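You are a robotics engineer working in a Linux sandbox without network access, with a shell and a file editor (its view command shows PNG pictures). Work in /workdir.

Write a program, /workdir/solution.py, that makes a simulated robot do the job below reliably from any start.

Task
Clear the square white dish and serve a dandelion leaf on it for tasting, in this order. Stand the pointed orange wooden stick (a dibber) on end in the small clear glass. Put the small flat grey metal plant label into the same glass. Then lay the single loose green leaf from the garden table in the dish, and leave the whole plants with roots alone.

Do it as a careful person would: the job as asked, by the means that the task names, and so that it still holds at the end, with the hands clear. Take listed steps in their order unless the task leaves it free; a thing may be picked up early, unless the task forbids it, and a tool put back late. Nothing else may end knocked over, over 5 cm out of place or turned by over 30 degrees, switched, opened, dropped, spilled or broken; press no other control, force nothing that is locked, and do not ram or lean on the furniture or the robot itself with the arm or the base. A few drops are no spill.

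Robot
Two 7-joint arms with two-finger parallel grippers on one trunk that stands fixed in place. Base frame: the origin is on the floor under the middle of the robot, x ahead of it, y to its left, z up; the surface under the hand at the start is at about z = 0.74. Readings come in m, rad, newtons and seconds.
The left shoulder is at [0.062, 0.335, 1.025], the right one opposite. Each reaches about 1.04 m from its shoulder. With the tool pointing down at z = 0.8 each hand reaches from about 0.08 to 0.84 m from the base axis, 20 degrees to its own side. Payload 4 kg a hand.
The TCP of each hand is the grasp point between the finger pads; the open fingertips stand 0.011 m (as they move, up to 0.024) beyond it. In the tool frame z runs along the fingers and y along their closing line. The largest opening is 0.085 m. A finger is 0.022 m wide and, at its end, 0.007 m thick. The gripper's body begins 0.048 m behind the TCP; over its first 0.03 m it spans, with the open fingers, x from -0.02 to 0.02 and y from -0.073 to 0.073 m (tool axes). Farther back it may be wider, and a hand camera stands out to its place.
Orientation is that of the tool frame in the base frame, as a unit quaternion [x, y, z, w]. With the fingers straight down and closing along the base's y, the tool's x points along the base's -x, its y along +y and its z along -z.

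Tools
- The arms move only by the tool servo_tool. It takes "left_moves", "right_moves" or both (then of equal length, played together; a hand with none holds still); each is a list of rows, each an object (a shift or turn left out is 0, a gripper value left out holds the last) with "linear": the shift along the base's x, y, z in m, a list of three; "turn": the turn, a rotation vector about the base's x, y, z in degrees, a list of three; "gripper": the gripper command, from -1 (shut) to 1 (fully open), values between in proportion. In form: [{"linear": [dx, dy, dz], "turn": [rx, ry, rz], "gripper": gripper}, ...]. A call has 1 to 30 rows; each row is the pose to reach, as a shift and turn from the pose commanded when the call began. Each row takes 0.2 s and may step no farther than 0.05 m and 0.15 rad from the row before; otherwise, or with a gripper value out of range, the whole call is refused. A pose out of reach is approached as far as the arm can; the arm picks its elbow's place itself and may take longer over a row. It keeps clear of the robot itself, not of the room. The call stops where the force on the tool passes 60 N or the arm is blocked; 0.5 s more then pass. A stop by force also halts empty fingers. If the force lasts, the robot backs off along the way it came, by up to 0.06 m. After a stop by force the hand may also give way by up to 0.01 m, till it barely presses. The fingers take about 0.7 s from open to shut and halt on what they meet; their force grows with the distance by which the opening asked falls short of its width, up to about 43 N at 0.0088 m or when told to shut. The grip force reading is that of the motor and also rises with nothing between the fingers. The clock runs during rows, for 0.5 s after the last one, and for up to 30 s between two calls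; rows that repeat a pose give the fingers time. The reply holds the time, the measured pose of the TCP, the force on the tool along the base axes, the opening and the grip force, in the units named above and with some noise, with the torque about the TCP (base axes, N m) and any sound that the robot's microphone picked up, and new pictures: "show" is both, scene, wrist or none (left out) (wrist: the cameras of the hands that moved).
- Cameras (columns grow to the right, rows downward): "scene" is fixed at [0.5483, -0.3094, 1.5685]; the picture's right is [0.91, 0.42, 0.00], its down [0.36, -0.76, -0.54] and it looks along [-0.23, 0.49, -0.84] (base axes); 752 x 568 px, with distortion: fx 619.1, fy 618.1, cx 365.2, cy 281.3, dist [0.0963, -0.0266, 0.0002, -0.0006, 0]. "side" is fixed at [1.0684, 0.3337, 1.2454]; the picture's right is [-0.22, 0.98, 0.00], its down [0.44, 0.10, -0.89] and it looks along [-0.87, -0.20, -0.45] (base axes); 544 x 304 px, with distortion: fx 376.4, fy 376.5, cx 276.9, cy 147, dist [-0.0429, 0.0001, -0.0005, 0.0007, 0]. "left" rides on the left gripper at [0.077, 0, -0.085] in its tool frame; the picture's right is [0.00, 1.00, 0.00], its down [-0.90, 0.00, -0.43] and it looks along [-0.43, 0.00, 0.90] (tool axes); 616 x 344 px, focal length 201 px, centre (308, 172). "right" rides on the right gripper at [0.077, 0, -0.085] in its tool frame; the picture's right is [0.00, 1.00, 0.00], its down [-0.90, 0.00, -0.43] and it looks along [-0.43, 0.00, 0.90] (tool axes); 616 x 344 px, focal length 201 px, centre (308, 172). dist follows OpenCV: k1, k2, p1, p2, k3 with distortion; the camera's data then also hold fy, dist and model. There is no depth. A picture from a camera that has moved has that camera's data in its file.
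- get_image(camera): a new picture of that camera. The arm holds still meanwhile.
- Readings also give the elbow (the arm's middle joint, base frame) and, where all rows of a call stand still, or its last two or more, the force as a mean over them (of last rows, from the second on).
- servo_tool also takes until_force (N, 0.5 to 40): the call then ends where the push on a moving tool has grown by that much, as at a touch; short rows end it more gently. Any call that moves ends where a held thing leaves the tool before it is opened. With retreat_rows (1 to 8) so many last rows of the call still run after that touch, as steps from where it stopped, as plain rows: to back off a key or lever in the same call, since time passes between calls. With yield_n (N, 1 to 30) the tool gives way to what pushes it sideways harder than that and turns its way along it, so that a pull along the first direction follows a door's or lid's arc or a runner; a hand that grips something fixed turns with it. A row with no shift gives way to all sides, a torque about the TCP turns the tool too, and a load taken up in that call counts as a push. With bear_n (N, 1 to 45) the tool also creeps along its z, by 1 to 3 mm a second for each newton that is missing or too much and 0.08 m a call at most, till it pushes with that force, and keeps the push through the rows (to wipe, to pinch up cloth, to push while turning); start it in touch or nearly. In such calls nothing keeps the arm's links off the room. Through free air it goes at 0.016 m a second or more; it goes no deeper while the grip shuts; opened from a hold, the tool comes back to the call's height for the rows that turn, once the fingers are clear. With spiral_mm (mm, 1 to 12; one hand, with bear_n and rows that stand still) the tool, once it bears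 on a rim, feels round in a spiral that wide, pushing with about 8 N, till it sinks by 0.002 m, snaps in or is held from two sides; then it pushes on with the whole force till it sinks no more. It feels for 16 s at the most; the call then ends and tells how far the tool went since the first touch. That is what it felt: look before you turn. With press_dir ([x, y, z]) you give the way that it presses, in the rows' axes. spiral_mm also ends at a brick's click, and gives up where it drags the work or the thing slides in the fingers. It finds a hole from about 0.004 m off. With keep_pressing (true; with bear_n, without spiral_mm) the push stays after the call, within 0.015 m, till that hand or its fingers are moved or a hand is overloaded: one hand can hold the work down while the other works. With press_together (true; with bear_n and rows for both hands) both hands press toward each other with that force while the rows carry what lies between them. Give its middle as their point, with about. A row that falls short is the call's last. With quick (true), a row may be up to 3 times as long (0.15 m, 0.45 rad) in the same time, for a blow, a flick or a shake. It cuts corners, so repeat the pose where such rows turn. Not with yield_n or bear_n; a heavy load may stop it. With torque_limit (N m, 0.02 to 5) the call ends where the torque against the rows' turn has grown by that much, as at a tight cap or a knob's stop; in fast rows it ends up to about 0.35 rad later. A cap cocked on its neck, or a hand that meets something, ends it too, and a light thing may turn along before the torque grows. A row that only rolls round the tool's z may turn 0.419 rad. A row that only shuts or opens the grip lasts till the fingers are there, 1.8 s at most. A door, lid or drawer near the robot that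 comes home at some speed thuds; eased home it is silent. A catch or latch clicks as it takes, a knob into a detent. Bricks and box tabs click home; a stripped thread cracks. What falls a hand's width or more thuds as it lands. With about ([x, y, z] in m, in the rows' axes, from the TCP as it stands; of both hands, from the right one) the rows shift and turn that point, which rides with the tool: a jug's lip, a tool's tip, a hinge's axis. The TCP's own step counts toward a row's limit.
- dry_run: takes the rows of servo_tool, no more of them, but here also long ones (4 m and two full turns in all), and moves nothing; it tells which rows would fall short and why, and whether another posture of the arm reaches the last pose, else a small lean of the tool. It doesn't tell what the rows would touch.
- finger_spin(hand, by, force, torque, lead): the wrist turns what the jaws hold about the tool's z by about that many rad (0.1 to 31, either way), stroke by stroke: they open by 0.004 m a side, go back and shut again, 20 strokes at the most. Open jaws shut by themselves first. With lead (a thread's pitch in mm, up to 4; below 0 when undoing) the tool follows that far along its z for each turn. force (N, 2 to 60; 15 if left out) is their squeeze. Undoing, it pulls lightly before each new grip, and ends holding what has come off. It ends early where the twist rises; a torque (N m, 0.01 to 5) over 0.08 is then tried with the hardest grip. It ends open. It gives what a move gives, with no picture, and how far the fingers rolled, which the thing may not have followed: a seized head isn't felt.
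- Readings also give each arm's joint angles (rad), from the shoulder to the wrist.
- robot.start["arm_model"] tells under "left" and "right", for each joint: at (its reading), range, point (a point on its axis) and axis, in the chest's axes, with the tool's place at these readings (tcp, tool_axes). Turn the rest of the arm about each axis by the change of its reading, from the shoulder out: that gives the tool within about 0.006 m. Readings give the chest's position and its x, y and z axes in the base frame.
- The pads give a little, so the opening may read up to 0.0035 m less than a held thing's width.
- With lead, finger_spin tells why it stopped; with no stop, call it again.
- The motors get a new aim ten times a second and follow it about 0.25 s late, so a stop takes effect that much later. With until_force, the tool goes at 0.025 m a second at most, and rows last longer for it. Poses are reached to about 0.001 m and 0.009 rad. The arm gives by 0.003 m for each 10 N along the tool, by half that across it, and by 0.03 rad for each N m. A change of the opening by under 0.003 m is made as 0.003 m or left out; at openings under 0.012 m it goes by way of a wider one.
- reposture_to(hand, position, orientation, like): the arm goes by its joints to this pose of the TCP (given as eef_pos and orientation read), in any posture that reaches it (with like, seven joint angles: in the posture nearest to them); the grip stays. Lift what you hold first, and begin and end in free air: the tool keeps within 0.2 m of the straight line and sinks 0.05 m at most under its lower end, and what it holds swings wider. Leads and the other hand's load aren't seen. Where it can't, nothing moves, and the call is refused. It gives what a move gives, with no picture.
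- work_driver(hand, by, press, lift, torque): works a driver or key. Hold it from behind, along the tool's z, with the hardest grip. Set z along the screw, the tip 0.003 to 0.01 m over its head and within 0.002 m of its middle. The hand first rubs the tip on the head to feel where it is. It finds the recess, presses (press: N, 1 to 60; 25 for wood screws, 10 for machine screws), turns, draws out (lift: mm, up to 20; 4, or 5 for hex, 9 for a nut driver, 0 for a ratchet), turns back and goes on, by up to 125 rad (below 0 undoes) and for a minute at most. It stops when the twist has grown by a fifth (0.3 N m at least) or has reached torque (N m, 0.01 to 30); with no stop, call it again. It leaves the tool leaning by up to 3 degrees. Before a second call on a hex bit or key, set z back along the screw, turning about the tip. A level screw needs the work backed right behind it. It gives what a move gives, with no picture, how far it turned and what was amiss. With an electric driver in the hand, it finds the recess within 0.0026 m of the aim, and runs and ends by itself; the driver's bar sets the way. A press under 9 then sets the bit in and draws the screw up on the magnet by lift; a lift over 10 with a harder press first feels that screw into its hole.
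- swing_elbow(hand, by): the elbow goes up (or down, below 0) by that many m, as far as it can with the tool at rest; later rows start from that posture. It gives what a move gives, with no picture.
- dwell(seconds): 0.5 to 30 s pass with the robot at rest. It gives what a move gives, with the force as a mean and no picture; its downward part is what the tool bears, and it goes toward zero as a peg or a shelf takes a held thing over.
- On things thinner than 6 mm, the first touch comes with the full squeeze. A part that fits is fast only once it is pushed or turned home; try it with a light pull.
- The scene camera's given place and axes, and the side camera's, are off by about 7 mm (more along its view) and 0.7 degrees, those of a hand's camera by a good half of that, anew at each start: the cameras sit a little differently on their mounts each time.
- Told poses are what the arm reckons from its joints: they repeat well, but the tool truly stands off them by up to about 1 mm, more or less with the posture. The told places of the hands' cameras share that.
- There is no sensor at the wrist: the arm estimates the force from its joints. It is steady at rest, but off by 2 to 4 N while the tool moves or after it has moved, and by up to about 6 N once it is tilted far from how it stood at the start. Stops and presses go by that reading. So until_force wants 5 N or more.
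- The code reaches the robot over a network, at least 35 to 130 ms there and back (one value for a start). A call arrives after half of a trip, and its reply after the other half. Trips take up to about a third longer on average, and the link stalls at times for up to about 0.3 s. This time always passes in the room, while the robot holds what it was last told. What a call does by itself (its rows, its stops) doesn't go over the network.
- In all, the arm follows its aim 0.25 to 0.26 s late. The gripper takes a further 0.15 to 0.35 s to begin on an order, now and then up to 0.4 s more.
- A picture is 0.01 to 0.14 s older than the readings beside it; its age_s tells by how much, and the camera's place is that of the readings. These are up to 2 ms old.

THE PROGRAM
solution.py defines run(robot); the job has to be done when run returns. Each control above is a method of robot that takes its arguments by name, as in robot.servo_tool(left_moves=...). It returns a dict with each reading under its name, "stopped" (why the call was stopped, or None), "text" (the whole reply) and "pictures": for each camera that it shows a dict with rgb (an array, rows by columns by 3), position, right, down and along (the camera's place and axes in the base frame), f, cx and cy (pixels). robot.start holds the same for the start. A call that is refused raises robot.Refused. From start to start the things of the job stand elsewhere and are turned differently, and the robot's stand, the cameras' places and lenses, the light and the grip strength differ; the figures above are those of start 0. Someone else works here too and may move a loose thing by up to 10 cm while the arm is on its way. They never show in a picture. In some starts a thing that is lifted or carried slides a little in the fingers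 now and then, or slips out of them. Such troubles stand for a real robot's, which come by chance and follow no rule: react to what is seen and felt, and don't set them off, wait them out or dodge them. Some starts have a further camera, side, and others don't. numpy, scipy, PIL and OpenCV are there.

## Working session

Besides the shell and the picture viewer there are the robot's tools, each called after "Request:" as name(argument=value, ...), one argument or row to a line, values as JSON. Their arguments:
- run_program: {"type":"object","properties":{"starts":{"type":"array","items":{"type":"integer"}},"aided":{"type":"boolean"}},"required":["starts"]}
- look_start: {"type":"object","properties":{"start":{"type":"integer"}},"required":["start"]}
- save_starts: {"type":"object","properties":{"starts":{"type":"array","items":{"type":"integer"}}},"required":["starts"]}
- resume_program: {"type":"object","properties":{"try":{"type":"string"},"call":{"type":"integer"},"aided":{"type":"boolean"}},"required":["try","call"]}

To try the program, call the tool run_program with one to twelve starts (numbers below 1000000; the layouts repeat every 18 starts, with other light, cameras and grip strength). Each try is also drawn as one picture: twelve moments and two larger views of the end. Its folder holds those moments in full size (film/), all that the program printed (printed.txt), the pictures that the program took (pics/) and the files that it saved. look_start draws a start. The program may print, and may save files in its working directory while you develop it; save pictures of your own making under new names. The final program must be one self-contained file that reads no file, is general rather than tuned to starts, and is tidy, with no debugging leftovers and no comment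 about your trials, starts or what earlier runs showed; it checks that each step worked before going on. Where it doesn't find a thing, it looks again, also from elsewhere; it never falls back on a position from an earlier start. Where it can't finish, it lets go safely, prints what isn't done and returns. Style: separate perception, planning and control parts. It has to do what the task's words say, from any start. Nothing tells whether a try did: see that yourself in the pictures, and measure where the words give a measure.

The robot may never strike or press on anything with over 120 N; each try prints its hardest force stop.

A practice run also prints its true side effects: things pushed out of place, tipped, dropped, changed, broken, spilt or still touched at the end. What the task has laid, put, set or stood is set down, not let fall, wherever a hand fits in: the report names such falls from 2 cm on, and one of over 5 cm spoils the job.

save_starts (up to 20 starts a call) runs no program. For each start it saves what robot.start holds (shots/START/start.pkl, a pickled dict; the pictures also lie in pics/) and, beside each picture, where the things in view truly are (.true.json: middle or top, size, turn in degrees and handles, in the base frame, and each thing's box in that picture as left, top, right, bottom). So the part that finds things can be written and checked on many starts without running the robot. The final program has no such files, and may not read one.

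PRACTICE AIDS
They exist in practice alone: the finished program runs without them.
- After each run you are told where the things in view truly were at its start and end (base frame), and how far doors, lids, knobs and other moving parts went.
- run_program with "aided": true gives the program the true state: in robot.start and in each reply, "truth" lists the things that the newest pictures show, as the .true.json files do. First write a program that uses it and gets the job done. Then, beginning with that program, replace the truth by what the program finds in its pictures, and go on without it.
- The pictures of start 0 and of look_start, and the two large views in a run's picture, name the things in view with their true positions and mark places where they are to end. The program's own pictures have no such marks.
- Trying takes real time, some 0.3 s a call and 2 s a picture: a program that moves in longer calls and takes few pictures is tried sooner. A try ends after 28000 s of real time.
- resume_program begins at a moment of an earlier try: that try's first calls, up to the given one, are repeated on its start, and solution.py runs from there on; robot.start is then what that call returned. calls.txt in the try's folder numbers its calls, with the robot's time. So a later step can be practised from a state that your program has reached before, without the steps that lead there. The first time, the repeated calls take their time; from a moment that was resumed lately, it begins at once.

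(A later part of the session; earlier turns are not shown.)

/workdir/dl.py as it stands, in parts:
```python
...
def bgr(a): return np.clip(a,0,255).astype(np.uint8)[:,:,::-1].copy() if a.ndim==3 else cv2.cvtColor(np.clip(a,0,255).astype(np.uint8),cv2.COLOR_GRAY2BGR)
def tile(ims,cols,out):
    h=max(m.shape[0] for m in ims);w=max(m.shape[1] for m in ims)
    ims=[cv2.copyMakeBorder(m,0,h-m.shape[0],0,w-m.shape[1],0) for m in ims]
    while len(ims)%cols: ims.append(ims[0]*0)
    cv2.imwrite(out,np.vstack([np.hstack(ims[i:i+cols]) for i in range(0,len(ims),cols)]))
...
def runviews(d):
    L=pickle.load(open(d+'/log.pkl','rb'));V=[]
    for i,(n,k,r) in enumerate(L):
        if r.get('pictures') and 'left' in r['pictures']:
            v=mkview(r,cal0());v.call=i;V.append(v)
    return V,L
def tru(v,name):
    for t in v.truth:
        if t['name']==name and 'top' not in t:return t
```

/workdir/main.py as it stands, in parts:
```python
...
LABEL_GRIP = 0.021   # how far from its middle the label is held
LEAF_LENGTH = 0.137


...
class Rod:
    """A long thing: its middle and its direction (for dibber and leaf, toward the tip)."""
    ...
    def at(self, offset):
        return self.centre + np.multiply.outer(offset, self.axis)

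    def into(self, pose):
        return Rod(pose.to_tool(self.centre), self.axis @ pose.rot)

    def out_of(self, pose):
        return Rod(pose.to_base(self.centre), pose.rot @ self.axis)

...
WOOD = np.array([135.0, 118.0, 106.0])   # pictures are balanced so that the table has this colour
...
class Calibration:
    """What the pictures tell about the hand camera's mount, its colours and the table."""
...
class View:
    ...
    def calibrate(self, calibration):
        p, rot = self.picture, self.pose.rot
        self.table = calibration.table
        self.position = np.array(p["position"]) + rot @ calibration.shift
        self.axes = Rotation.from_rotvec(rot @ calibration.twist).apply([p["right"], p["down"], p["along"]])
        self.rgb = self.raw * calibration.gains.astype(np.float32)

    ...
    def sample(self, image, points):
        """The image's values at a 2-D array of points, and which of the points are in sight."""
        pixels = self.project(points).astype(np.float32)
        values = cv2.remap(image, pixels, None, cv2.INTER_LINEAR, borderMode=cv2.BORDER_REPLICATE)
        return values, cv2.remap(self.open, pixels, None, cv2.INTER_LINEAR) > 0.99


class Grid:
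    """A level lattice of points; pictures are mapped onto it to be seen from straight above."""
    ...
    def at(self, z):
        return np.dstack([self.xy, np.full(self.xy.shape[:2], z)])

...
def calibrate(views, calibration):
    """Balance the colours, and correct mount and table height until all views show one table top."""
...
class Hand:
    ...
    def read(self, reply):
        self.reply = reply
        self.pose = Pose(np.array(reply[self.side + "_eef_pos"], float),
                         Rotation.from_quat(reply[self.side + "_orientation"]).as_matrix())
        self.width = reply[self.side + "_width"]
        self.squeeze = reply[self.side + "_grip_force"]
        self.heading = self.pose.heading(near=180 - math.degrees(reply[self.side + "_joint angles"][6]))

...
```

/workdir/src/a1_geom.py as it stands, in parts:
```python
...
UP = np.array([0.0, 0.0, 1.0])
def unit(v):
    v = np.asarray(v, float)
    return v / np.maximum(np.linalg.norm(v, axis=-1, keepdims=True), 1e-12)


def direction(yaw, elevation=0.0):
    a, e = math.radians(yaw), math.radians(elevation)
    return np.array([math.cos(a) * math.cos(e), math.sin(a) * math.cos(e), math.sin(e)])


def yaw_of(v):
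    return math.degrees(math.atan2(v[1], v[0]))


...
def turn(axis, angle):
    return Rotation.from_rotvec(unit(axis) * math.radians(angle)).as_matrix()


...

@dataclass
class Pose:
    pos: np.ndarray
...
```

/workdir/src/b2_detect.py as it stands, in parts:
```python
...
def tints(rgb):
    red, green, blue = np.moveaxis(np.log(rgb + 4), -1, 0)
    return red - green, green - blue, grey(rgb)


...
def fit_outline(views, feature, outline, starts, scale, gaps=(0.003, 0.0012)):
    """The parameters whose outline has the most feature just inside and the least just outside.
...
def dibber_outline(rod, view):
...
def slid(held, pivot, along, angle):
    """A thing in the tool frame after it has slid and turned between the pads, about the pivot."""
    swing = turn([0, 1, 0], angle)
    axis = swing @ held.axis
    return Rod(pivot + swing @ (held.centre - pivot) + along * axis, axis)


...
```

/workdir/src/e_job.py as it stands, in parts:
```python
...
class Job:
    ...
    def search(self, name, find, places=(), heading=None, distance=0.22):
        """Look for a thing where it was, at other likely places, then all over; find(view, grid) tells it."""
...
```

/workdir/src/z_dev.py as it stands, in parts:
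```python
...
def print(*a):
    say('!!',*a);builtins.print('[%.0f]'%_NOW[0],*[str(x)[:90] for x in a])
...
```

Request:
run_program(
  starts=[36,39,41,47],
  aided=true,
)

```text
start 36: the program crashed; ended at 30 s after 19 calls; force stops 0; side effects: none; picture: runs/021_start36/film.png
truly, at the start (base frame, m): wooden dibber middle [0.48, 0.162, 0.76], turned 161.0 degrees; small glass top [0.343, 0.22, 0.749], turned -33.0 degrees; zinc plant label middle [0.515, 0.171, 0.747], turned -22.0 degrees; dandelion leaf middle [0.47, -0.121, 0.741], its own corners [[0.418, -0.068, 0.741], [0.481, -0.165, 0.743], [0.514, -0.154, 0.743], [0.423, -0.064, 0.741]], 100% lying open; dish top [0.528, 0.191, 0.746], turned 71.0 degrees; twine spool middle [0.506, 0.086, 0.778], turned 90.0 degrees; small glass middle [0.343, 0.22, 0.769], turned -33.0 degrees; square dish middle [0.527, 0.191, 0.749], turned 71.0 degrees; twine end middle [0.552, 0.082, 0.752]; short twine middle [0.591, 0.027, 0.741]; wooden salad bowl middle [0.715, 0.51, 0.795], turned 90.0 degrees; twine coil middle [0.592, 0.114, 0.742]; cigarette stub middle [0.661, 0.096, 0.76], turned 98.0 degrees; cigarette stub middle [0.668, 0.086, 0.753], turned 170.0 degrees; cigarette stub middle [0.675, 0.098, 0.76], turned 78.0 degrees; cigarette stub middle [0.667, 0.108, 0.753], turned 174.0 degrees
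truly, at the end (base frame, m): wooden dibber middle [0.48, 0.162, 0.76], turned 161.0 degrees; small glass top [0.343, 0.22, 0.749], turned -33.0 degrees; zinc plant label middle [0.515, 0.171, 0.747], turned -22.0 degrees; dandelion leaf middle [0.47, -0.121, 0.741], its own corners [[0.418, -0.068, 0.741], [0.481, -0.165, 0.743], [0.514, -0.154, 0.743], [0.423, -0.064, 0.741]], 100% lying open; dish top [0.528, 0.191, 0.746], turned 71.0 degrees; twine spool middle [0.506, 0.086, 0.778], turned 90.0 degrees; short twine middle [0.591, 0.027, 0.741]; twine end middle [0.552, 0.082, 0.752]; chopping board middle [0.714, -0.161, 0.744], turned -48.0 degrees; twine coil middle [0.592, 0.114, 0.742]; cigarette stub middle [0.661, 0.096, 0.76], turned 98.0 degrees; cigarette stub middle [0.668, 0.086, 0.753], turned 170.0 degrees; cigarette stub middle [0.675, 0.098, 0.76], turned 78.0 degrees; cigarette stub middle [0.674, 0.097, 0.753], turned -174.0 degrees; cigarette stub middle [0.667, 0.108, 0.753], turned 174.0 degrees; ashtray middle [0.67, 0.102, 0.753], turned 90.0 degrees
Traceback (most recent call last):
  File "solution.py", line 1481, in run
    try: _run(_Spy(robot))
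         ~~~~^^^^^^^^^^^^^
  File "solution.py", line 1418, in run
    Job(robot).run()
    ~~~~~~~~~~~~~~^^
  File "solution.py", line 1410, in run
    if self.accomplish(self.survey, lambda: self.world.glass):
       ~~~~~~~~~~~~~~~^^^^^^^^^^^^^^^^^^^^^^^^^^^^^^^^^^^^^^^
  File "solution.py", line 1399, in accomplish
    self.attempt(step)
    ~~~~~~~~~~~~^^^^^^
  File "solution.py", line 1391, in attempt
    return action()
  File "solution.py", line 1146, in survey
    self.seen["leaf"] = find_leaf(views, WORK_AREA, world.table + 0.002)
                        ~~~~~~~~~^^^^^^^^^^^^^^^^^^^^^^^^^^^^^^^^^^^^^^^
  File "solution.py", line 1454, in g
    t=_time.process_time();r=f(*a,**k);say(name,'%.1fs'%(_time.process_time()-t),show(r,*a));return r
                             ~^^^^^^^^
  File "solution.py", line 701, in find_leaf
    return next(filter(None, stems), None)
  File "solution.py", line 699, in <genexpr>
    stems = (stem_of(points, z) for points in sorted(shapes, key=len, reverse=True)
             ~~~~~~~^^^^^^^^^^^
  File "solution.py", line 685, in stem_of
    station = max(along.max() - LEAF_GRIP, along.min() + 0.004)
                                ^^^^^^^^^
NameError: name 'LEAF_GRIP' is not defined

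start 39: the program crashed; ended at 28 s after 19 calls; force stops 0; side effects: none; picture: runs/021_start39/film.png
truly, at the start (base frame, m): wooden dibber middle [0.53, 0.113, 0.76], turned 161.0 degrees; small glass top [0.54, 0.392, 0.749], turned -116.0 degrees; zinc plant label middle [0.564, 0.121, 0.747], turned -22.0 degrees; dandelion leaf middle [0.52, -0.171, 0.741], its own corners [[0.468, -0.118, 0.741], [0.531, -0.215, 0.743], [0.564, -0.204, 0.743], [0.473, -0.114, 0.741]], 100% lying open; dish top [0.577, 0.141, 0.746], turned 71.0 degrees; small glass middle [0.54, 0.392, 0.769], turned -116.0 degrees; twine spool middle [0.556, 0.036, 0.778], turned 90.0 degrees; twine end middle [0.602, 0.032, 0.752]; square dish middle [0.577, 0.141, 0.749], turned 71.0 degrees; short twine middle [0.641, -0.023, 0.741]; twine coil middle [0.642, 0.064, 0.742]; wooden salad bowl middle [0.765, 0.46, 0.795], turned 90.0 degrees; cigarette stub middle [0.711, 0.047, 0.76], turned 98.0 degrees
truly, at the end (base frame, m): wooden dibber middle [0.53, 0.113, 0.76], turned 161.0 degrees; small glass top [0.54, 0.392, 0.749], turned -116.0 degrees; zinc plant label middle [0.564, 0.121, 0.747], turned -22.0 degrees; dandelion leaf middle [0.52, -0.171, 0.741], its own corners [[0.468, -0.118, 0.741], [0.531, -0.215, 0.743], [0.564, -0.204, 0.743], [0.473, -0.114, 0.741]], 100% lying open; dish top [0.577, 0.141, 0.746], turned 71.0 degrees; square dish middle [0.577, 0.141, 0.749], turned 71.0 degrees; twine spool middle [0.556, 0.036, 0.778], turned 90.0 degrees; small glass middle [0.54, 0.392, 0.769], turned -116.0 degrees; twine coil middle [0.642, 0.064, 0.742]; twine end middle [0.602, 0.032, 0.752]; cigarette stub middle [0.722, 0.07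, 0.753], turned -178.0 degrees; cigarette stub middle [0.711, 0.047, 0.76], turned 98.0 degrees; cigarette stub middle [0.717, 0.059, 0.753], turned 174.0 degrees; cigarette stub middle [0.725, 0.049, 0.76], turned 78.0 degrees; ashtray middle [0.72, 0.053, 0.753], turned 90.0 degrees; cigarette stub middle [0.724, 0.048, 0.753], turned -174.0 degrees
Traceback (most recent call last):
  File "solution.py", line 1481, in run
    try: _run(_Spy(robot))
         ~~~~^^^^^^^^^^^^^
  File "solution.py", line 1418, in run
    Job(robot).run()
    ~~~~~~~~~~~~~~^^
  File "solution.py", line 1410, in run
    if self.accomplish(self.survey, lambda: self.world.glass):
       ~~~~~~~~~~~~~~~^^^^^^^^^^^^^^^^^^^^^^^^^^^^^^^^^^^^^^^
  File "solution.py", line 1399, in accomplish
    self.attempt(step)
    ~~~~~~~~~~~~^^^^^^
  File "solution.py", line 1391, in attempt
    return action()
  File "solution.py", line 1146, in survey
    self.seen["leaf"] = find_leaf(views, WORK_AREA, world.table + 0.002)
                        ~~~~~~~~~^^^^^^^^^^^^^^^^^^^^^^^^^^^^^^^^^^^^^^^
  File "solution.py", line 1454, in g
    t=_time.process_time();r=f(*a,**k);say(name,'%.1fs'%(_time.process_time()-t),show(r,*a));return r
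                             ~^^^^^^^^
  File "solution.py", line 701, in find_leaf
    return next(filter(None, stems), None)
  File "solution.py", line 699, in <genexpr>
    stems = (stem_of(points, z) for points in sorted(shapes, key=len, reverse=True)
             ~~~~~~~^^^^^^^^^^^
  File "solution.py", line 685, in stem_of
    station = max(along.max() - LEAF_GRIP, along.min() + 0.004)
                                ^^^^^^^^^
NameError: name 'LEAF_GRIP' is not defined

start 41: the program crashed; ended at 30 s after 19 calls; force stops 0; side effects: none; picture: runs/021_start41/film.png
truly, at the start (base frame, m): wooden dibber middle [0.48, 0.163, 0.76], turned 161.0 degrees; small glass top [0.514, 0.43, 0.749], turned 143.0 degrees; zinc plant label middle [0.514, 0.171, 0.747], turned -22.0 degrees; dandelion leaf middle [0.47, -0.121, 0.741], its own corners [[0.418, -0.068, 0.741], [0.481, -0.165, 0.743], [0.514, -0.154, 0.743], [0.423, -0.064, 0.741]], 100% lying open; dish top [0.527, 0.191, 0.746], turned 71.0 degrees; twine spool middle [0.506, 0.086, 0.778], turned 90.0 degrees; small glass middle [0.514, 0.43, 0.769], turned 143.0 degrees; twine end middle [0.552, 0.082, 0.752]; short twine middle [0.591, 0.027, 0.741]; square dish middle [0.527, 0.191, 0.749], turned 71.0 degrees; wooden salad bowl middle [0.715, 0.51, 0.795], turned 90.0 degrees; twine coil middle [0.592, 0.114, 0.742]
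truly, at the end (base frame, m): wooden dibber middle [0.48, 0.163, 0.76], turned 161.0 degrees; small glass top [0.514, 0.43, 0.749], turned 143.0 degrees; zinc plant label middle [0.514, 0.171, 0.747], turned -22.0 degrees; dandelion leaf middle [0.47, -0.121, 0.741], its own corners [[0.418, -0.068, 0.741], [0.481, -0.165, 0.743], [0.514, -0.154, 0.743], [0.423, -0.064, 0.741]], 100% lying open; dish top [0.527, 0.191, 0.746], turned 71.0 degrees; twine spool middle [0.506, 0.086, 0.778], turned 90.0 degrees; short twine middle [0.591, 0.027, 0.741]; twine end middle [0.552, 0.082, 0.752]; chopping board middle [0.714, -0.16, 0.744], turned -48.0 degrees; twine coil middle [0.592, 0.114, 0.742]; cigarette stub middle [0.661, 0.096, 0.76], turned 98.0 degrees; cigarette stub middle [0.668, 0.086, 0.753], turned 170.0 degrees; cigarette stub middle [0.675, 0.098, 0.76], turned 78.0 degrees; cigarette stub middle [0.674, 0.097, 0.753], turned -174.0 degrees; cigarette stub middle [0.667, 0.108, 0.753], turned 174.0 degrees; ashtray middle [0.67, 0.102, 0.753], turned 90.0 degrees
Traceback (most recent call last):
  File "solution.py", line 1481, in run
    try: _run(_Spy(robot))
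         ~~~~^^^^^^^^^^^^^
  File "solution.py", line 1418, in run
    Job(robot).run()
    ~~~~~~~~~~~~~~^^
  File "solution.py", line 1410, in run
    if self.accomplish(self.survey, lambda: self.world.glass):
       ~~~~~~~~~~~~~~~^^^^^^^^^^^^^^^^^^^^^^^^^^^^^^^^^^^^^^^
  File "solution.py", line 1399, in accomplish
    self.attempt(step)
    ~~~~~~~~~~~~^^^^^^
  File "solution.py", line 1391, in attempt
    return action()
  File "solution.py", line 1146, in survey
    self.seen["leaf"] = find_leaf(views, WORK_AREA, world.table + 0.002)
                        ~~~~~~~~~^^^^^^^^^^^^^^^^^^^^^^^^^^^^^^^^^^^^^^^
  File "solution.py", line 1454, in g
    t=_time.process_time();r=f(*a,**k);say(name,'%.1fs'%(_time.process_time()-t),show(r,*a));return r
                             ~^^^^^^^^
  File "solution.py", line 701, in find_leaf
    return next(filter(None, stems), None)
  File "solution.py", line 699, in <genexpr>
    stems = (stem_of(points, z) for points in sorted(shapes, key=len, reverse=True)
             ~~~~~~~^^^^^^^^^^^
  File "solution.py", line 685, in stem_of
    station = max(along.max() - LEAF_GRIP, along.min() + 0.004)
                                ^^^^^^^^^
NameError: name 'LEAF_GRIP' is not defined

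start 47: the program crashed; ended at 30 s after 19 calls; force stops 0; side effects: none; picture: runs/021_start47/film.png
truly, at the start (base frame, m): wooden dibber middle [0.48, 0.113, 0.76], turned 161.0 degrees; small glass top [0.34, 0.04, 0.749], turned -42.0 degrees; zinc plant label middle [0.514, 0.121, 0.747], turned -22.0 degrees; dandelion leaf middle [0.47, -0.171, 0.741], its own corners [[0.418, -0.118, 0.741], [0.481, -0.215, 0.743], [0.514, -0.204, 0.743], [0.423, -0.114, 0.741]], 100% lying open; dish top [0.527, 0.141, 0.746], turned 71.0 degrees; twine spool middle [0.506, 0.036, 0.778], turned 90.0 degrees; square dish middle [0.527, 0.141, 0.749], turned 71.0 degrees; small glass middle [0.34, 0.04, 0.769], turned -42.0 degrees; twine end middle [0.552, 0.032, 0.752]; short twine middle [0.591, -0.023, 0.741]; twine coil middle [0.592, 0.064, 0.742]; cigarette stub middle [0.661, 0.046, 0.76], turned 98.0 degrees; cigarette stub middle [0.668, 0.036, 0.753], turned 170.0 degrees
truly, at the end (base frame, m): wooden dibber middle [0.48, 0.113, 0.76], turned 161.0 degrees; small glass top [0.34, 0.04, 0.749], turned -42.0 degrees; zinc plant label middle [0.514, 0.121, 0.747], turned -22.0 degrees; dandelion leaf middle [0.47, -0.171, 0.741], its own corners [[0.418, -0.118, 0.741], [0.481, -0.215, 0.743], [0.514, -0.204, 0.743], [0.423, -0.114, 0.741]], 100% lying open; dish top [0.527, 0.141, 0.746], turned 71.0 degrees; square dish middle [0.527, 0.141, 0.749], turned 71.0 degrees; twine spool middle [0.506, 0.036, 0.778], turned 90.0 degrees; twine coil middle [0.592, 0.064, 0.742]; twine end middle [0.552, 0.032, 0.752]; cigarette stub middle [0.672, 0.069, 0.753], turned -178.0 degrees; cigarette stub middle [0.661, 0.046, 0.76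], turned 98.0 degrees; cigarette stub middle [0.667, 0.058, 0.753], turned 174.0 degrees; cigarette stub middle [0.675, 0.048, 0.76], turned 78.0 degrees; ashtray middle [0.67, 0.052, 0.753], turned 90.0 degrees; cigarette stub middle [0.674, 0.047, 0.753], turned -174.0 degrees; cigarette stub middle [0.668, 0.036, 0.753], turned 170.0 degrees
Traceback (most recent call last):
  File "solution.py", line 1481, in run
    try: _run(_Spy(robot))
         ~~~~^^^^^^^^^^^^^
  File "solution.py", line 1418, in run
    Job(robot).run()
    ~~~~~~~~~~~~~~^^
  File "solution.py", line 1410, in run
    if self.accomplish(self.survey, lambda: self.world.glass):
       ~~~~~~~~~~~~~~~^^^^^^^^^^^^^^^^^^^^^^^^^^^^^^^^^^^^^^^
  File "solution.py", line 1399, in accomplish
    self.attempt(step)
    ~~~~~~~~~~~~^^^^^^
  File "solution.py", line 1391, in attempt
    return action()
  File "solution.py", line 1146, in survey
    self.seen["leaf"] = find_leaf(views, WORK_AREA, world.table + 0.002)
                        ~~~~~~~~~^^^^^^^^^^^^^^^^^^^^^^^^^^^^^^^^^^^^^^^
  File "solution.py", line 1454, in g
    t=_time.process_time();r=f(*a,**k);say(name,'%.1fs'%(_time.process_time()-t),show(r,*a));return r
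                             ~^^^^^^^^
  File "solution.py", line 701, in find_leaf
    return next(filter(None, stems), None)
  File "solution.py", line 699, in <genexpr>
    stems = (stem_of(points, z) for points in sorted(shapes, key=len, reverse=True)
             ~~~~~~~^^^^^^^^^^^
  File "solution.py", line 685, in stem_of
    station = max(along.max() - LEAF_GRIP, along.min() + 0.004)
                                ^^^^^^^^^
NameError: name 'LEAF_GRIP' is not defined
```

```bash
cd /workdir && cat > ed.py <<'E'
import glob
def rep(old,new,count=1):
    hits=[f for f in glob.glob('/workdir/src/[a-ez]*.py') if old in open(f).read()]
    assert len(hits)==1,(hits,old[:70])
    s=open(hits[0]).read();assert count==0 or s.count(old)==count,(s.count(old),old[:70])
    open(hits[0],'w').write(s.replace(old,new))
def between(a,b,new):
    hits=[f for f in glob.glob('/workdir/src/[a-e]*.py') if a in open(f).read()]
    assert len(hits)==1,(hits,a)
    s=open(hits[0]).read();i=s.index(a);j=s.index(b,i+1) if b else len(s)
    open(hits[0],'w').write(s[:i]+new+s[j:])
E
cat > chk.py <<'E'
import dis,builtins,main,types,re
src=open('main.py').read();code=compile(src,'m','exec');used=set();attrs=set()
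def walk(c):
    for i in dis.get_instructions(c):
        if i.opname in('LOAD_GLOBAL','LOAD_NAME'):
            used.add(i.argval)
            if i.opname=='LOAD_GLOBAL' and not hasattr(main,i.argval) and not hasattr(builtins,i.argval):print('UNDEFINED',i.argval,c.co_name)
        if i.opname=='LOAD_ATTR':attrs.add(i.argval)
    for k in c.co_consts:
        if isinstance(k,types.CodeType):walk(k)
walk(code)
print('unused:',[n for n in vars(main) if n not in used and not n.startswith('__') and n!='run'],[m for c in vars(main).values() if isinstance(c,type) and c.__module__=='main' for m,f in vars(c).items() if callable(f) and not m.startswith('__') and m not in attrs])
for m in set(re.findall(r'self\.(\w+)\(',src)):
    if 'def '+m not in src:print('NO METHOD',m)
print('long:',[i+1 for i,l in enumerate(src.split('\n')) if len(l)>120])
E
echo 'cd /workdir; cat src/[a-e]*.py > main.py; cat main.py src/z_dev.py > solution.py; python -c "import solution"; python chk.py' > mk.sh
python - <<'E'
from ed import *
rep("LEAF_LENGTH = 0.137\n","LEAF_GRIP = 0.112    # how far from its tip the leaf is held\n")
import glob
print([f for f in glob.glob('src/*.py') if 'def centred' in open(f).read()])
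E
sh mk.sh; tail -3 src/a1_geom.py; grep -n "^class\|^def" src/a2_things.py
```

```text
[]
UNDEFINED centred pick_dibber
UNDEFINED carried perch_label
UNDEFINED carried perch_label
UNDEFINED centred pick_label
unused: [] []
long: [1368]
        heading = goal
    return out

14:def dibber_radius(offset):
20:class Rod:
39:class Dish:
56:class Column:
```

```bash
cd /workdir && python - <<'E'
from ed import *
rep('''@dataclass
class Dish:''','''def centred(held):
    """A thing in the tool frame once the pads have closed on it."""
    return Rod(held.centre * [1, 0, 1], unit(held.axis * [1, 0, 1]))


def carried(pose, before, after):
    """The pose that goes along with a thing as it shifts and turns about the vertical."""
    swing = turn(UP, yaw_of(after.axis) - yaw_of(before.axis))
    return Pose(after.centre + swing @ (pose.pos - before.centre), swing @ pose.rot)


@dataclass
class Dish:''')
E
sh mk.sh
```

```text
unused: [] []
long: [1379]
```

Request:
run_program(
  starts=[36,39],
  aided=true,
)

```text
start 36: the program ran to its end; ended at 194 s after 115 calls; force stops 0; side effects: none; picture: runs/022_start36/film.png
truly, at the start (base frame, m): wooden dibber middle [0.48, 0.162, 0.76], turned 161.0 degrees; small glass top [0.343, 0.22, 0.749], turned -33.0 degrees; zinc plant label middle [0.515, 0.171, 0.747], turned -22.0 degrees; dandelion leaf middle [0.47, -0.121, 0.741], its own corners [[0.418, -0.068, 0.741], [0.481, -0.165, 0.743], [0.514, -0.154, 0.743], [0.423, -0.064, 0.741]], 100% lying open; dish top [0.528, 0.191, 0.746], turned 71.0 degrees; twine spool middle [0.506, 0.086, 0.778], turned 90.0 degrees; small glass middle [0.343, 0.22, 0.769], turned -33.0 degrees; square dish middle [0.527, 0.191, 0.749], turned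 71.0 degrees; twine end middle [0.552, 0.082, 0.752]; short twine middle [0.591, 0.027, 0.741]; wooden salad bowl middle [0.715, 0.51, 0.795], turned 90.0 degrees; twine coil middle [0.592, 0.114, 0.742]; cigarette stub middle [0.661, 0.096, 0.76], turned 98.0 degrees; cigarette stub middle [0.668, 0.086, 0.753], turned 170.0 degrees; cigarette stub middle [0.675, 0.098, 0.76], turned 78.0 degrees; cigarette stub middle [0.667, 0.108, 0.753], turned 174.0 degrees
truly, at the end (base frame, m): wooden dibber middle [0.326, 0.224, 0.803], turned 164.0 degrees; small glass top [0.344, 0.22, 0.749], turned -33.0 degrees; zinc plant label middle [0.356, 0.224, 0.774], turned 106.0 degrees; dandelion leaf middle [0.523, 0.189, 0.75], its own corners [[0.484, 0.248, 0.76], [0.523, 0.145, 0.748], [0.558, 0.147, 0.751], [0.485, 0.246, 0.766]], 100% lying open; dish top [0.528, 0.191, 0.746], turned 71.0 degrees; square dish middle [0.528, 0.191, 0.749], turned 71.0 degrees; twine spool middle [0.506, 0.086, 0.778], turned 90.0 degrees; small glass middle [0.344, 0.22, 0.769], turned -33.0 degrees; twine end middle [0.552, 0.082, 0.752]; twine coil middle [0.592, 0.114, 0.742]; cigarette stub middle [0.661, 0.096, 0.76], turned 98.0 degrees; cigarette stub middle [0.672, 0.119, 0.753], turned -178.0 degrees; cigarette stub middle [0.667, 0.108, 0.753], turned 174.0 degrees; cigarette stub middle [0.675, 0.098, 0.76], turned 78.0 degrees; ashtray middle [0.67, 0.102, 0.753], turned 90.0 degrees; cigarette stub middle [0.674, 0.097, 0.753], turned -174.0 degrees
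[194] The job is done.

start 39: the program ran to its end; ended at 218 s after 145 calls; force stops 0; side effects: none; picture: runs/022_start39/film.png
truly, at the start (base frame, m): wooden dibber middle [0.53, 0.113, 0.76], turned 161.0 degrees; small glass top [0.54, 0.392, 0.749], turned -116.0 degrees; zinc plant label middle [0.564, 0.121, 0.747], turned -22.0 degrees; dandelion leaf middle [0.52, -0.171, 0.741], its own corners [[0.468, -0.118, 0.741], [0.531, -0.215, 0.743], [0.564, -0.204, 0.743], [0.473, -0.114, 0.741]], 100% lying open; dish top [0.577, 0.141, 0.746], turned 71.0 degrees; small glass middle [0.54, 0.392, 0.769], turned -116.0 degrees; twine spool middle [0.556, 0.036, 0.778], turned 90.0 degrees; twine end middle [0.602, 0.032, 0.752]; square dish middle [0.577, 0.141, 0.749], turned 71.0 degrees; short twine middle [0.641, -0.023, 0.741]; twine coil middle [0.642, 0.064, 0.742]; wooden salad bowl middle [0.765, 0.46, 0.795], turned 90.0 degrees; cigarette stub middle [0.711, 0.047, 0.76], turned 98.0 degrees
truly, at the end (base frame, m): wooden dibber middle [0.54, 0.414, 0.813], turned 75.0 degrees; small glass top [0.54, 0.396, 0.749], turned -115.0 degrees; zinc plant label middle [0.537, 0.395, 0.771], turned -56.0 degrees; dandelion leaf middle [0.571, 0.142, 0.749], its own corners [[0.538, 0.205, 0.752], [0.568, 0.098, 0.751], [0.603, 0.097, 0.75], [0.54, 0.204, 0.758]], 100% lying open; dish top [0.577, 0.14, 0.746], turned 72.0 degrees; square dish middle [0.577, 0.14, 0.749], turned 72.0 degrees; twine spool middle [0.556, 0.036, 0.778], turned 90.0 degrees; twine end middle [0.602, 0.032, 0.752]; twine coil middle [0.642, 0.064, 0.742]; cigarette stub middle [0.711, 0.047, 0.76], turned 98.0 degrees; cigarette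 stub middle [0.722, 0.07, 0.753], turned -178.0 degrees; cigarette stub middle [0.717, 0.059, 0.753], turned 174.0 degrees; cigarette stub middle [0.725, 0.049, 0.76], turned 78.0 degrees; small glass middle [0.54, 0.396, 0.769], turned -115.0 degrees; ashtray middle [0.72, 0.053, 0.753], turned 90.0 degrees; cigarette stub middle [0.724, 0.048, 0.753], turned -174.0 degrees
[218] The job is done.
```

```bash
cd /workdir; cat > o.sh <<'E'
# compact log: o.sh run [from_time] [to_time]
awk -F'[][ ]+' -v a=${2:-0} -v b=${3:-9999} '($2+0>=a && $2+0<=b) || $0 !~ /^\[/' /workdir/runs/$1/out.txt | grep -v "find_dish\|chose a viewpoint" | sed 's/stopped in row \([0-9]*\) (left hand): the force on the tool changed.*/TOUCH/; s/ [0-9.]*s / /' | cut -c1-170
E
sh o.sh 022_start39 45
```

```text
[ 47.9 c25] find_lying_dibber (531.6,113.3,760.0) yaw 161.6 el 6.0 c0.48 | T (530,113,760) 161.0 5 
[ 47.9 c25] dibber_grasps 9
[ 51.9 c27] chose the dibber (500.3,123.7,781.2) h162 z(0.42,-0.14,-0.90) room 36.9
[ 52.6 c28] find_lying_dibber (532.2,113.2,760.0) yaw 161.5 el 6.0 c0.46 | T (530,113,760) 161.0 5 
[ 56.5 c30]    servo (500.5,123.9,781.8) w 0.0265 gf 0.0 F [0.5, -0.3, -0.9] 
[ 58.4 c31]    servo (500.6,124.1,781.1) w 0.0136 gf 37.1 F [1.3, 0.7, -0.1] 
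[ 60.0 c32] dibber_stand_headings 16
[ 66.0 c35] chose the glass (540.5,404.2,849.5) h90 z(0.00,0.67,-0.74) room 26.1
[ 66.8 c36] find_held_dibber (540.6,410.4,889.1) yaw 91.1 el 68.9 c0.53 moved (0.9,0.0,-7.7) | T (540,412,887) 88.0 72 
[ 66.8 c36] glass_candidates [('(539.5,394.0)', 0.52)] | T (540,392,769) -116.0 0 
[ 69.0 c38] find_held_dibber (540.2,411.7,871.2) yaw 90.0 el 74.5 c0.56 moved (-2.2,0.0,-0.6) | T (540,412,867) 86.0 78 
[ 71.6 c40] find_held_dibber (540.6,410.5,836.7) yaw 90.1 el 63.9 c0.5 moved (1.8,0.0,-14.2) | T (540,413,828) 86.0 77 
[ 74.6 c42]    servo (541.3,397.8,847.6) w 0.0136 gf 37.0 F [-1.3, -0.5, -0.1] TOUCH
[ 76.3 c43]    servo (540.5,397.7,847.7) w 0.0304 gf 0.0 F [-1.0, -0.3, -0.2] 
[ 81.8 c47] glass_candidates [('(539.0,397.5)', 0.47)] | T (540,396,769) -115.0 0 
[ 86.3 c50] find_standing_dibber (539.6,414.6,812.4) yaw 78.0 el 84.0 c0.64 | T (539,414,813) 77.0 84 
[ 90.5 c53] find_lying_label (565.0,121.7,746.9) yaw 157.6 el 0.0 c0.61 | T (564,121,747) -22.0 1 
[ 90.5 c53] label_pinches 6
[ 94.0 c55] chose the label (548.4,128.5,772.3) h158 z(0.32,-0.13,-0.94) room 13.8
[ 94.8 c56] find_lying_label (565.2,121.5,746.9) yaw 158.3 el 0.0 c0.73 | T (564,121,747) -22.0 1 
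[ 98.8 c58]    servo (549.8,128.2,772.0) w 0.0153 gf 0.1 F [0.6, 1.9, 0.9] TOUCH
[101.3 c60]    servo (549.6,127.9,771.9) w 0.0097 gf 3.4 F [1.0, 1.7, 3.0] 
[103.1 c61]    servo (549.8,128.1,771.9) w 0.0153 gf 0.2 F [1.6, 2.1, 2.5] 
[105.9 c63]    servo (548.6,127.5,772.3) w 0.0153 gf 0.4 F [-2.3, 0.7, 0.5] TOUCH
[108.6 c65]    servo (548.8,127.7,772.3) w 0.0097 gf 19.8 F [-0.3, 0.2, 1.5] 
[113.3 c68]    servo (509.6,138.3,787.1) w 0.0204 gf 0.0 F [-0.5, -0.8, -1.0] 
[115.4 c70] find_lying_label (525.8,132.6,754.2) yaw 160.4 el 14.3 c0.49 | T (525,132,753) -20.0 13 
[115.4 c70] label_grasps 25
[117.9 c72] chose the label's raised end (502.5,140.9,779.1) h160 z(0.47,-0.17,-0.87) room 51.3
[118.7 c73] find_lying_label (525.5,132.8,754.2) yaw 160.3 el 14.3 c0.46 | T (525,132,753) -20.0 13 
[122.2 c75]    servo (501.7,141.0,778.4) w 0.0204 gf 0.1 F [1.2, -1.4, 1.9] 
[124.1 c76]    servo (501.7,141.1,778.4) w 0.0099 gf 22.3 F [1.2, -1.3, 1.8] 
[126.4 c78] find_held_label (525.9,132.7,794.0) yaw 160.7 el 15.8 c0.79 was (525.3,132.9,794.7) yaw 160.7 el 14.3 | T (525,132,793) -20.0 13 
[126.4 c78] label_drops 134
[132.5 c80] chose the glass (542.4,378.3,826.3) h104 z(-0.15,0.60,-0.79) room 5.5
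[133.2 c81] find_held_label (540.6,386.6,848.2) yaw 104.8 el 85.7 c0.62 was (540.7,385.9,847.6) yaw 104.5 el 84.1 | T (540,386,848) -81.0 81 
[133.2 c81] glass_candidates [('(540.0,397.5)', 0.6)] | T (540,396,769) -115.0 0 
[135.5 c83] find_held_label (540.0,389.7,813.7) yaw 104.5 el 84.1 c0.57 was (539.9,390.3,814.0) yaw 104.8 el 85.7 | T (540,390,814) -80.0 81 
[138.6 c84]    servo (542.4,378.5,826.4) w 0.0099 gf 21.8 F [-0.4, 1.4, 0.8] 
[140.3 c85]    servo (542.4,378.5,826.4) w 0.0153 gf 0.0 F [-0.3, 1.3, 0.7] 
[145.5 c89] glass_candidates [('(539.0,397.5)', 0.46)] | T (540,396,769) -115.0 0 
[149.9 c92] find_standing_dibber (540.0,414.9,812.4) yaw 78.7 el 84.1 c0.58 | T (540,414,813) 75.0 84 
[149.9 c92] label_in_glass 0.41 | T (537,395,771) -56.0 77 
[149.9 c92] label_in_glass 0.35 | T (537,395,771) -56.0 77 
[155.7 c95] find_leaf None | T (520,-171,741)   0.744
[159.3 c98] find_leaf None | T (520,-171,741)   0.744
[163.7 c101] find_leaf None | T (520,-171,741)   0.744
[166.7 c104] find_leaf None | T (520,-171,741)   0.744
[169.9 c107] find_leaf None | T (520,-171,741)   0.744
[173.1 c110] find_leaf None | T (520,-171,741)   0.744
[176.1 c113] find_leaf None | T (520,-171,741)   0.744
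[179.3 c116] find_leaf None | T (520,-171,741)   0.744
[182.3 c119] find_leaf None | T (520,-171,741)   0.744
[185.5 c122] find_leaf (499.6,-139.0,742.2) yaw -52.0 el 0.0 | T (520,-171,741)   0.744
[188.3 c125] find_leaf (498.1,-138.3,742.2) yaw -50.9 el 0.0 | T (520,-171,741)   0.744
[188.3 c125] leaf_grasps 20
[191.4 c127] chose the leaf (498.1,-138.3,764.2) h129 z(-0.00,0.00,-1.00) room 85.1
[196.1 c130]    servo (498.2,-137.7,763.5) w 0.0295 gf 0.1 F [0.3, 0.2, 1.3] TOUCH
[199.2 c132]    servo (498.2,-139.3,764.8) w 0.0013 gf 36.9 F [0.5, -0.4, 3.5] 
[201.9 c134] leaf_in_fingers 1.0 | T (537,395,771) -56.0 77 
[201.9 c134] leaf_lays 12
[205.4 c136] chose the dish (554.1,187.4,779.2) h117 z(0.17,-0.33,-0.93) room 87.3
[206.2 c137] leaf_in_fingers 1.0 | T (537,395,771) -56.0 77 
[209.9 c139]    servo (553.6,187.1,778.7) w 0.0013 gf 37.1 F [-1.0, -0.3, 0.0] 
[211.7 c140]    servo (553.6,187.1,778.8) w 0.0204 gf 0.0 F [-0.9, -0.5, 0.0] 
[216.3 c144] leaf_in_dish 1.0 | T (537,395,771) -56.0 77 
[218.1 c145] !! The job is done.
```

```bash
cd /workdir && sh o.sh 022_start36 45 | grep -v "servo\|_grasps\|_pinches\|_lays"
```

```text
[ 47.1 c22] glass_candidates [('(345.5,220.5)', 0.8)] | T (343,220,769) -33.0 0 
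[ 50.2 c25] find_lying_dibber (482.5,162.9,760.4) yaw 161.4 el 6.0 c0.48 | T (480,162,760) 161.0 5 
[ 54.4 c27] chose the dibber (452.1,173.1,779.7) h161 z(0.42,-0.14,-0.90) room 28.3
[ 55.2 c28] find_lying_dibber (483.2,162.4,760.1) yaw 161.4 el 6.0 c0.51 | T (480,162,760) 161.0 5 
[ 63.2 c32] dibber_stand_headings 23
[ 67.0 c34] chose the glass (334.2,223.5,848.0) h165 z(-0.65,0.17,-0.74) room 24.4
[ 67.8 c35] find_held_dibber (328.9,224.7,886.7) yaw 164.4 el 71.4 c0.44 moved (0.9,0.0,-3.4) | T (327,225,887) 163.0 72 
[ 67.8 c35] glass_candidates [('(345.5,220.5)', 0.73)] | T (343,220,769) -33.0 0 
[ 70.2 c37] find_held_dibber (328.2,225.2,872.2) yaw 165.2 el 69.5 c0.47 moved (0.2,0.0,-6.8) | T (325,225,869) 164.0 75 
[ 72.9 c39] find_held_dibber (324.1,226.0,829.1) yaw 164.9 el 85.7 c0.48 moved (-5.9,0.0,15.4) | T (325,225,830) 163.0 79 
[ 83.9 c46] glass_candidates [('(345.5,220.5)', 0.78)] | T (343,220,769) -33.0 0 
[ 88.6 c49] find_standing_dibber (327.1,223.9,802.5) yaw 165.1 el 54.3 c0.59 | T (325,223,803) 165.0 55 
[ 94.3 c52] find_lying_label (516.2,171.3,747.1) yaw 157.7 el 0.0 c0.72 | T (515,171,747) -22.0 1 
[ 98.3 c54] chose the label (499.6,178.0,772.4) h158 z(0.32,-0.13,-0.94) room 13.0
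[ 99.2 c55] find_lying_label (516.1,171.2,747.1) yaw 158.0 el 0.0 c0.6 | T (515,171,747) -22.0 1 
[120.3 c69] find_lying_label (477.3,184.2,754.5) yaw 160.5 el 14.6 c0.38 | T (477,184,753) -19.0 13 
[122.6 c71] chose the label's raised end (454.0,192.5,779.6) h161 z(0.47,-0.17,-0.87) room 21.9
[123.5 c72] find_lying_label (477.6,184.6,754.4) yaw 160.7 el 14.3 c0.45 | T (477,184,753) -19.0 13 
[131.7 c77] find_held_label (478.8,184.4,794.5) yaw 160.4 el 14.6 c0.73 was (477.7,184.8,794.9) yaw 160.4 el 14.3 | T (477,184,794) -21.0 13 
[131.7 c77] label_drops 195
[138.7 c80] chose the glass (368.6,235.8,830.3) h231 z(-0.39,-0.49,-0.78) room 6.4
[139.6 c81] find_held_label (362.0,227.6,851.3) yaw -126.2 el 85.2 c0.62 was (362.3,227.9,851.2) yaw -126.6 el 84.1 | T (362,227,852) 44.0 83 
[139.6 c81] glass_candidates [('(345.5,221.5)', 0.41)] | T (343,220,769) -33.0 0 
[142.0 c83] find_held_label (358.6,223.4,817.0) yaw 57.7 el 86.8 c0.76 was (360.4,225.7,816.3) yaw -132.3 el 85.0 | T (360,225,817) 40.0 82 
[152.5 c89] glass_candidates [('(345.5,220.5)', 0.71)] | T (344,220,769) -33.0 0 
[157.4 c92] find_standing_dibber (322.5,225.7,811.5) yaw 150.7 el 77.0 c0.49 | T (326,224,803) 164.0 54 
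[157.4 c92] label_in_glass 0.62 | T (356,224,774) 106.0 71 
[157.4 c92] label_in_glass 0.71 | T (356,224,774) 106.0 71 
[162.2 c95] find_leaf (448.8,-89.4,742.4) yaw -50.9 el 0.0 | T (470,-121,741)   0.744
[165.4 c97] chose the leaf (448.8,-89.4,764.4) h129 z(-0.00,0.00,-1.00) room 87.4
[177.1 c104] leaf_in_fingers 1.0 | T (356,224,774) 106.0 71 
[180.8 c106] chose the dish (506.6,238.4,779.4) h116 z(0.17,-0.34,-0.93) room 68.4
[181.6 c107] leaf_in_fingers 1.0 | T (356,224,774) 106.0 71 
[191.7 c114] leaf_in_dish 1.0 | T (356,224,774) 106.0 71 
[193.7 c115] !! The job is done.
```

```bash
cd /workdir && cat > t5.py <<'E'
from dl import *
ims=[]
for d,calls in (('022_start39',(36,38,40)),('022_start36',(35,37,39))):
    V,L=runviews('runs/'+d)
    for v in V:
        if v.call in calls: ims.append(cv2.resize(bgr(v.raw)[20:344,258:358],None,fx=2.6,fy=2.6,interpolation=cv2.INTER_CUBIC))
tile(ims,6,'m.png')
V,L=runviews('runs/022_start39')
tile([bgr(v.raw) for v in V if v.call in (95,101,122,125)],2,'m2.png')
E
python t5.py; grep -n "find_leaf\|calibrate" runs/022_start39/out.txt | head -3
```

```text
1:[ 28.4 c19] calibrate 5.0s (-4.0,3.1,8.0) (-0.12,-0.09,0.15) 0.7402
5:[ 28.4 c19] find_leaf 0.2s (497.7,-136.8,742.2) yaw -50.4 el 0.0 | T (520,-171,741)   0.744
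66:[155.7 c95] find_leaf 0.0s None | T (520,-171,741)   0.744
```

View /workdir/m.png

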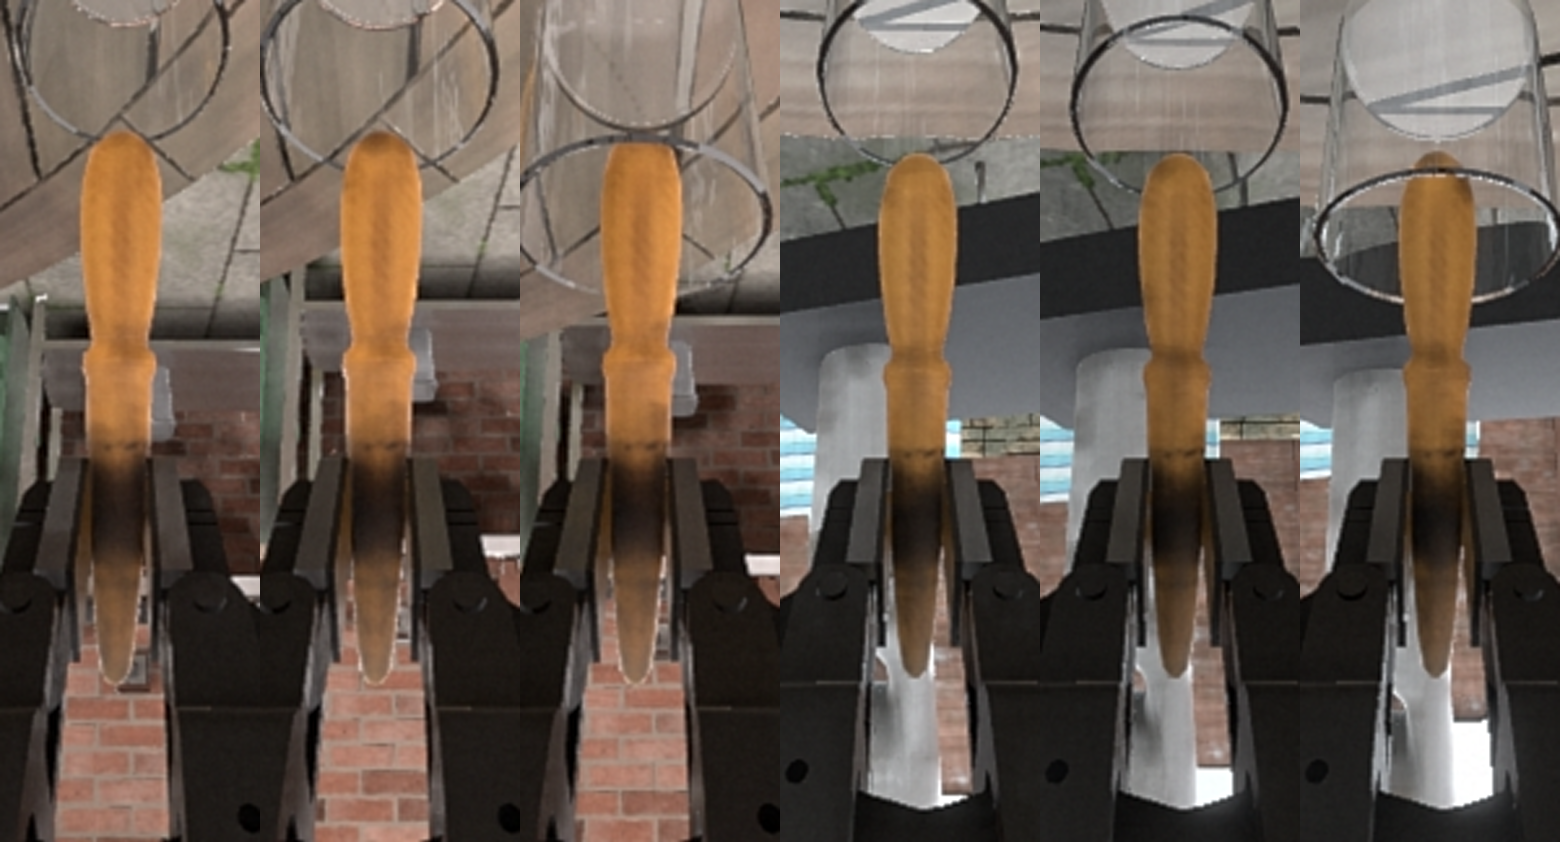

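View /workdir/m2.png

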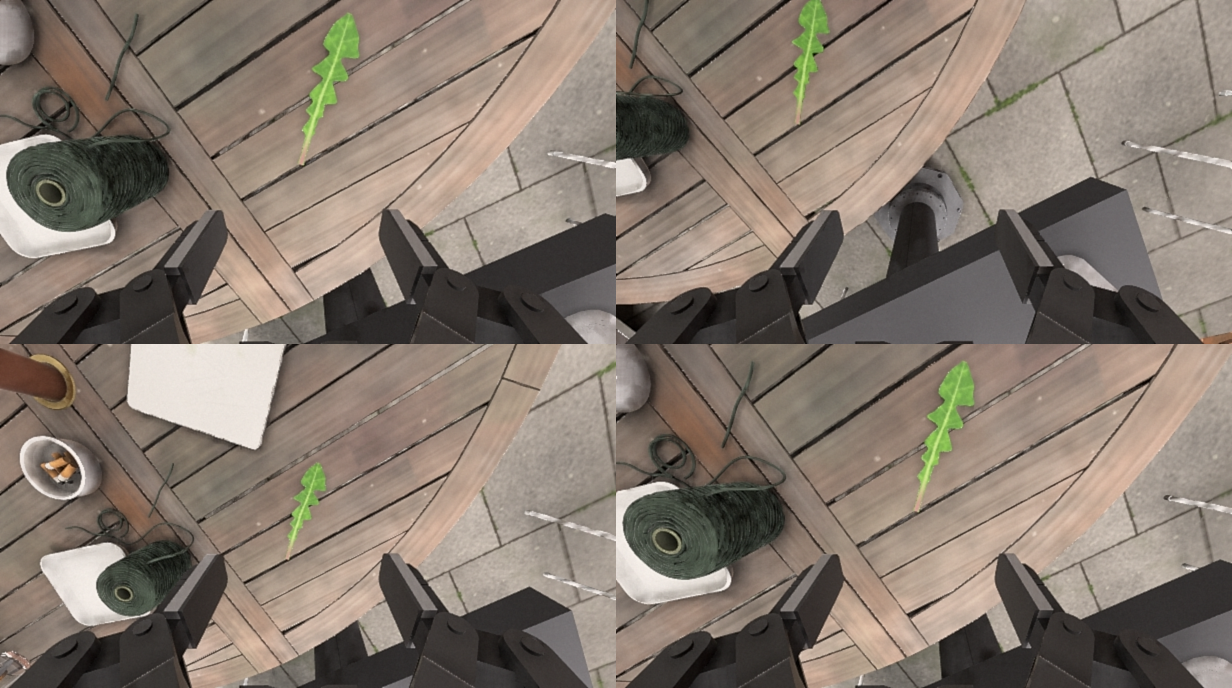

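```bash
cd /workdir && cat > hv.py <<'E'
from dl import *
import re,copy
def loadcal(d):
    """calibration as printed in out.txt; gains from the survey views"""
    V,L=runviews(d)
    m=re.search(r'calibrate \S+ \((.*?)\) \((.*?)\) (\S+)',open(d+'/out.txt').read())
    sh=np.array(eval(m[1]))/1000;tw=np.array(eval(m[2]))/57.3;grid=Grid((0.55,0.12),(0.25,0.40),0.004)
    cols=np.concatenate([a[b] for a,b in (v.sample(v.raw,grid.at(0.74)) for v in V[:7])])
    c=Calibration(sh,tw,float(m[3]),WOOD/np.median(cols,0))
    for v in V:v.calibrate(c)
    return V,L,c
def calls(d,key):
    return [int(m) for m in re.findall(r'c(\d+)\] '+key,open(d+'/out.txt').read())]
def tdib(v):
    t=tru(v,'wooden dibber');return t and Rod(np.array(t['centre']),direction(t['yaw'],t['tilt']))
E
cat > t6.py <<'E'
from hv import *
def yellow(rgb): return np.clip((tints(rgb)[1]-0.18)/0.35,0,1)
def outline(rod,view):
    p,n=dibber_outline(rod,view)
    return np.vstack([p]+[p[-12:]]*REP),np.vstack([n]+[n[-12:]]*REP)
def fit(view,held,feature):
    view=copy.copy(view);view.open=np.ones_like(view.open)
    pivot=held.at(-held.centre[0]/held.axis[0])
    slides=itertools.product(np.arange(-0.024,0.025,0.003),np.arange(-42,43,4))
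    b,c=fit_outline([view],feature,lambda p,_:outline(slid(held,pivot,*p).out_of(view.pose),view),slides,[0.003,4],gaps=(0.003,0.0012))
    return slid(held,pivot,*b),c
rng=np.random.default_rng(0)
for d in sys.argv[1:]:
    V,L,c=loadcal('runs/'+d)
    for v in V:
        if v.call in calls('runs/'+d,'find_held_dibber') and tdib(v):
            T=centred(tdib(v).into(v.pose));out=[]
            pr=slid(T,T.at(-T.centre[0]/T.axis[0]),rng.uniform(-.008,.008),rng.uniform(-20,20))
            for REP in (0,3):
              for f in (yellow,orangeness):
                r,c=fit(v,pr,f);e=(r.at(-0.06)-T.at(-0.06))*1000
                out.append('%5.1f %5.1f c%.2f'%(e[0],e[2],c))
            print(d,v.call,'pivot z %.1f'%(1000*T.at(-T.centre[0]/T.axis[0])[2]),' | '.join(out))
E
python t6.py 018_start30 022_start36 022_start39
```

```text
018_start30 33 pivot z 21.7  -0.7  -0.4 c0.79 |   0.2  -5.9 c0.65 |  -0.8  -0.8 c0.72 |  -0.1  -4.9 c0.65
018_start30 36 pivot z 21.9  -0.6   0.6 c0.67 |  -0.4  -4.0 c0.43 |  -1.0   1.4 c0.61 |  -0.5   4.5 c0.42
018_start30 38 pivot z 22.3  -1.9   6.3 c0.59 |  -1.1   2.0 c0.41 |  -1.9   6.2 c0.56 |  -1.4   8.8 c0.42
018_start30 40 pivot z 21.8  -1.4  -1.6 c0.67 |  -1.2   1.4 c0.39 |  -1.9   6.0 c0.59 |  -1.3   9.0 c0.39
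022_start36 35 pivot z 21.3   0.6   1.0 c0.48 |   1.0   1.0 c0.40 |   0.5   1.3 c0.48 |   1.0  -1.7 c0.44
022_start36 37 pivot z 21.8   1.1  -0.2 c0.52 |   1.1   0.7 c0.37 |   0.9  -0.1 c0.52 |   1.0   1.9 c0.38
022_start36 39 pivot z 21.1  -4.4   2.5 c0.43 |  -4.4   9.0 c0.34 |  -5.5  15.9 c0.40 |  -4.5   9.5 c0.38
022_start39 36 pivot z 21.8  -0.5   9.5 c0.50 |  -0.5   1.5 c0.45 |  -0.7  10.0 c0.51 |  -0.5   9.6 c0.42
022_start39 38 pivot z 20.6  -0.9  16.1 c0.40 |  -0.6  -2.8 c0.44 |  -1.3  11.7 c0.48 |  -0.8  10.8 c0.34
022_start39 40 pivot z 21.5  -2.9  12.2 c0.44 |  -3.1  14.5 c0.33 |  -3.1  12.4 c0.46 |  -3.2  14.8 c0.37
```

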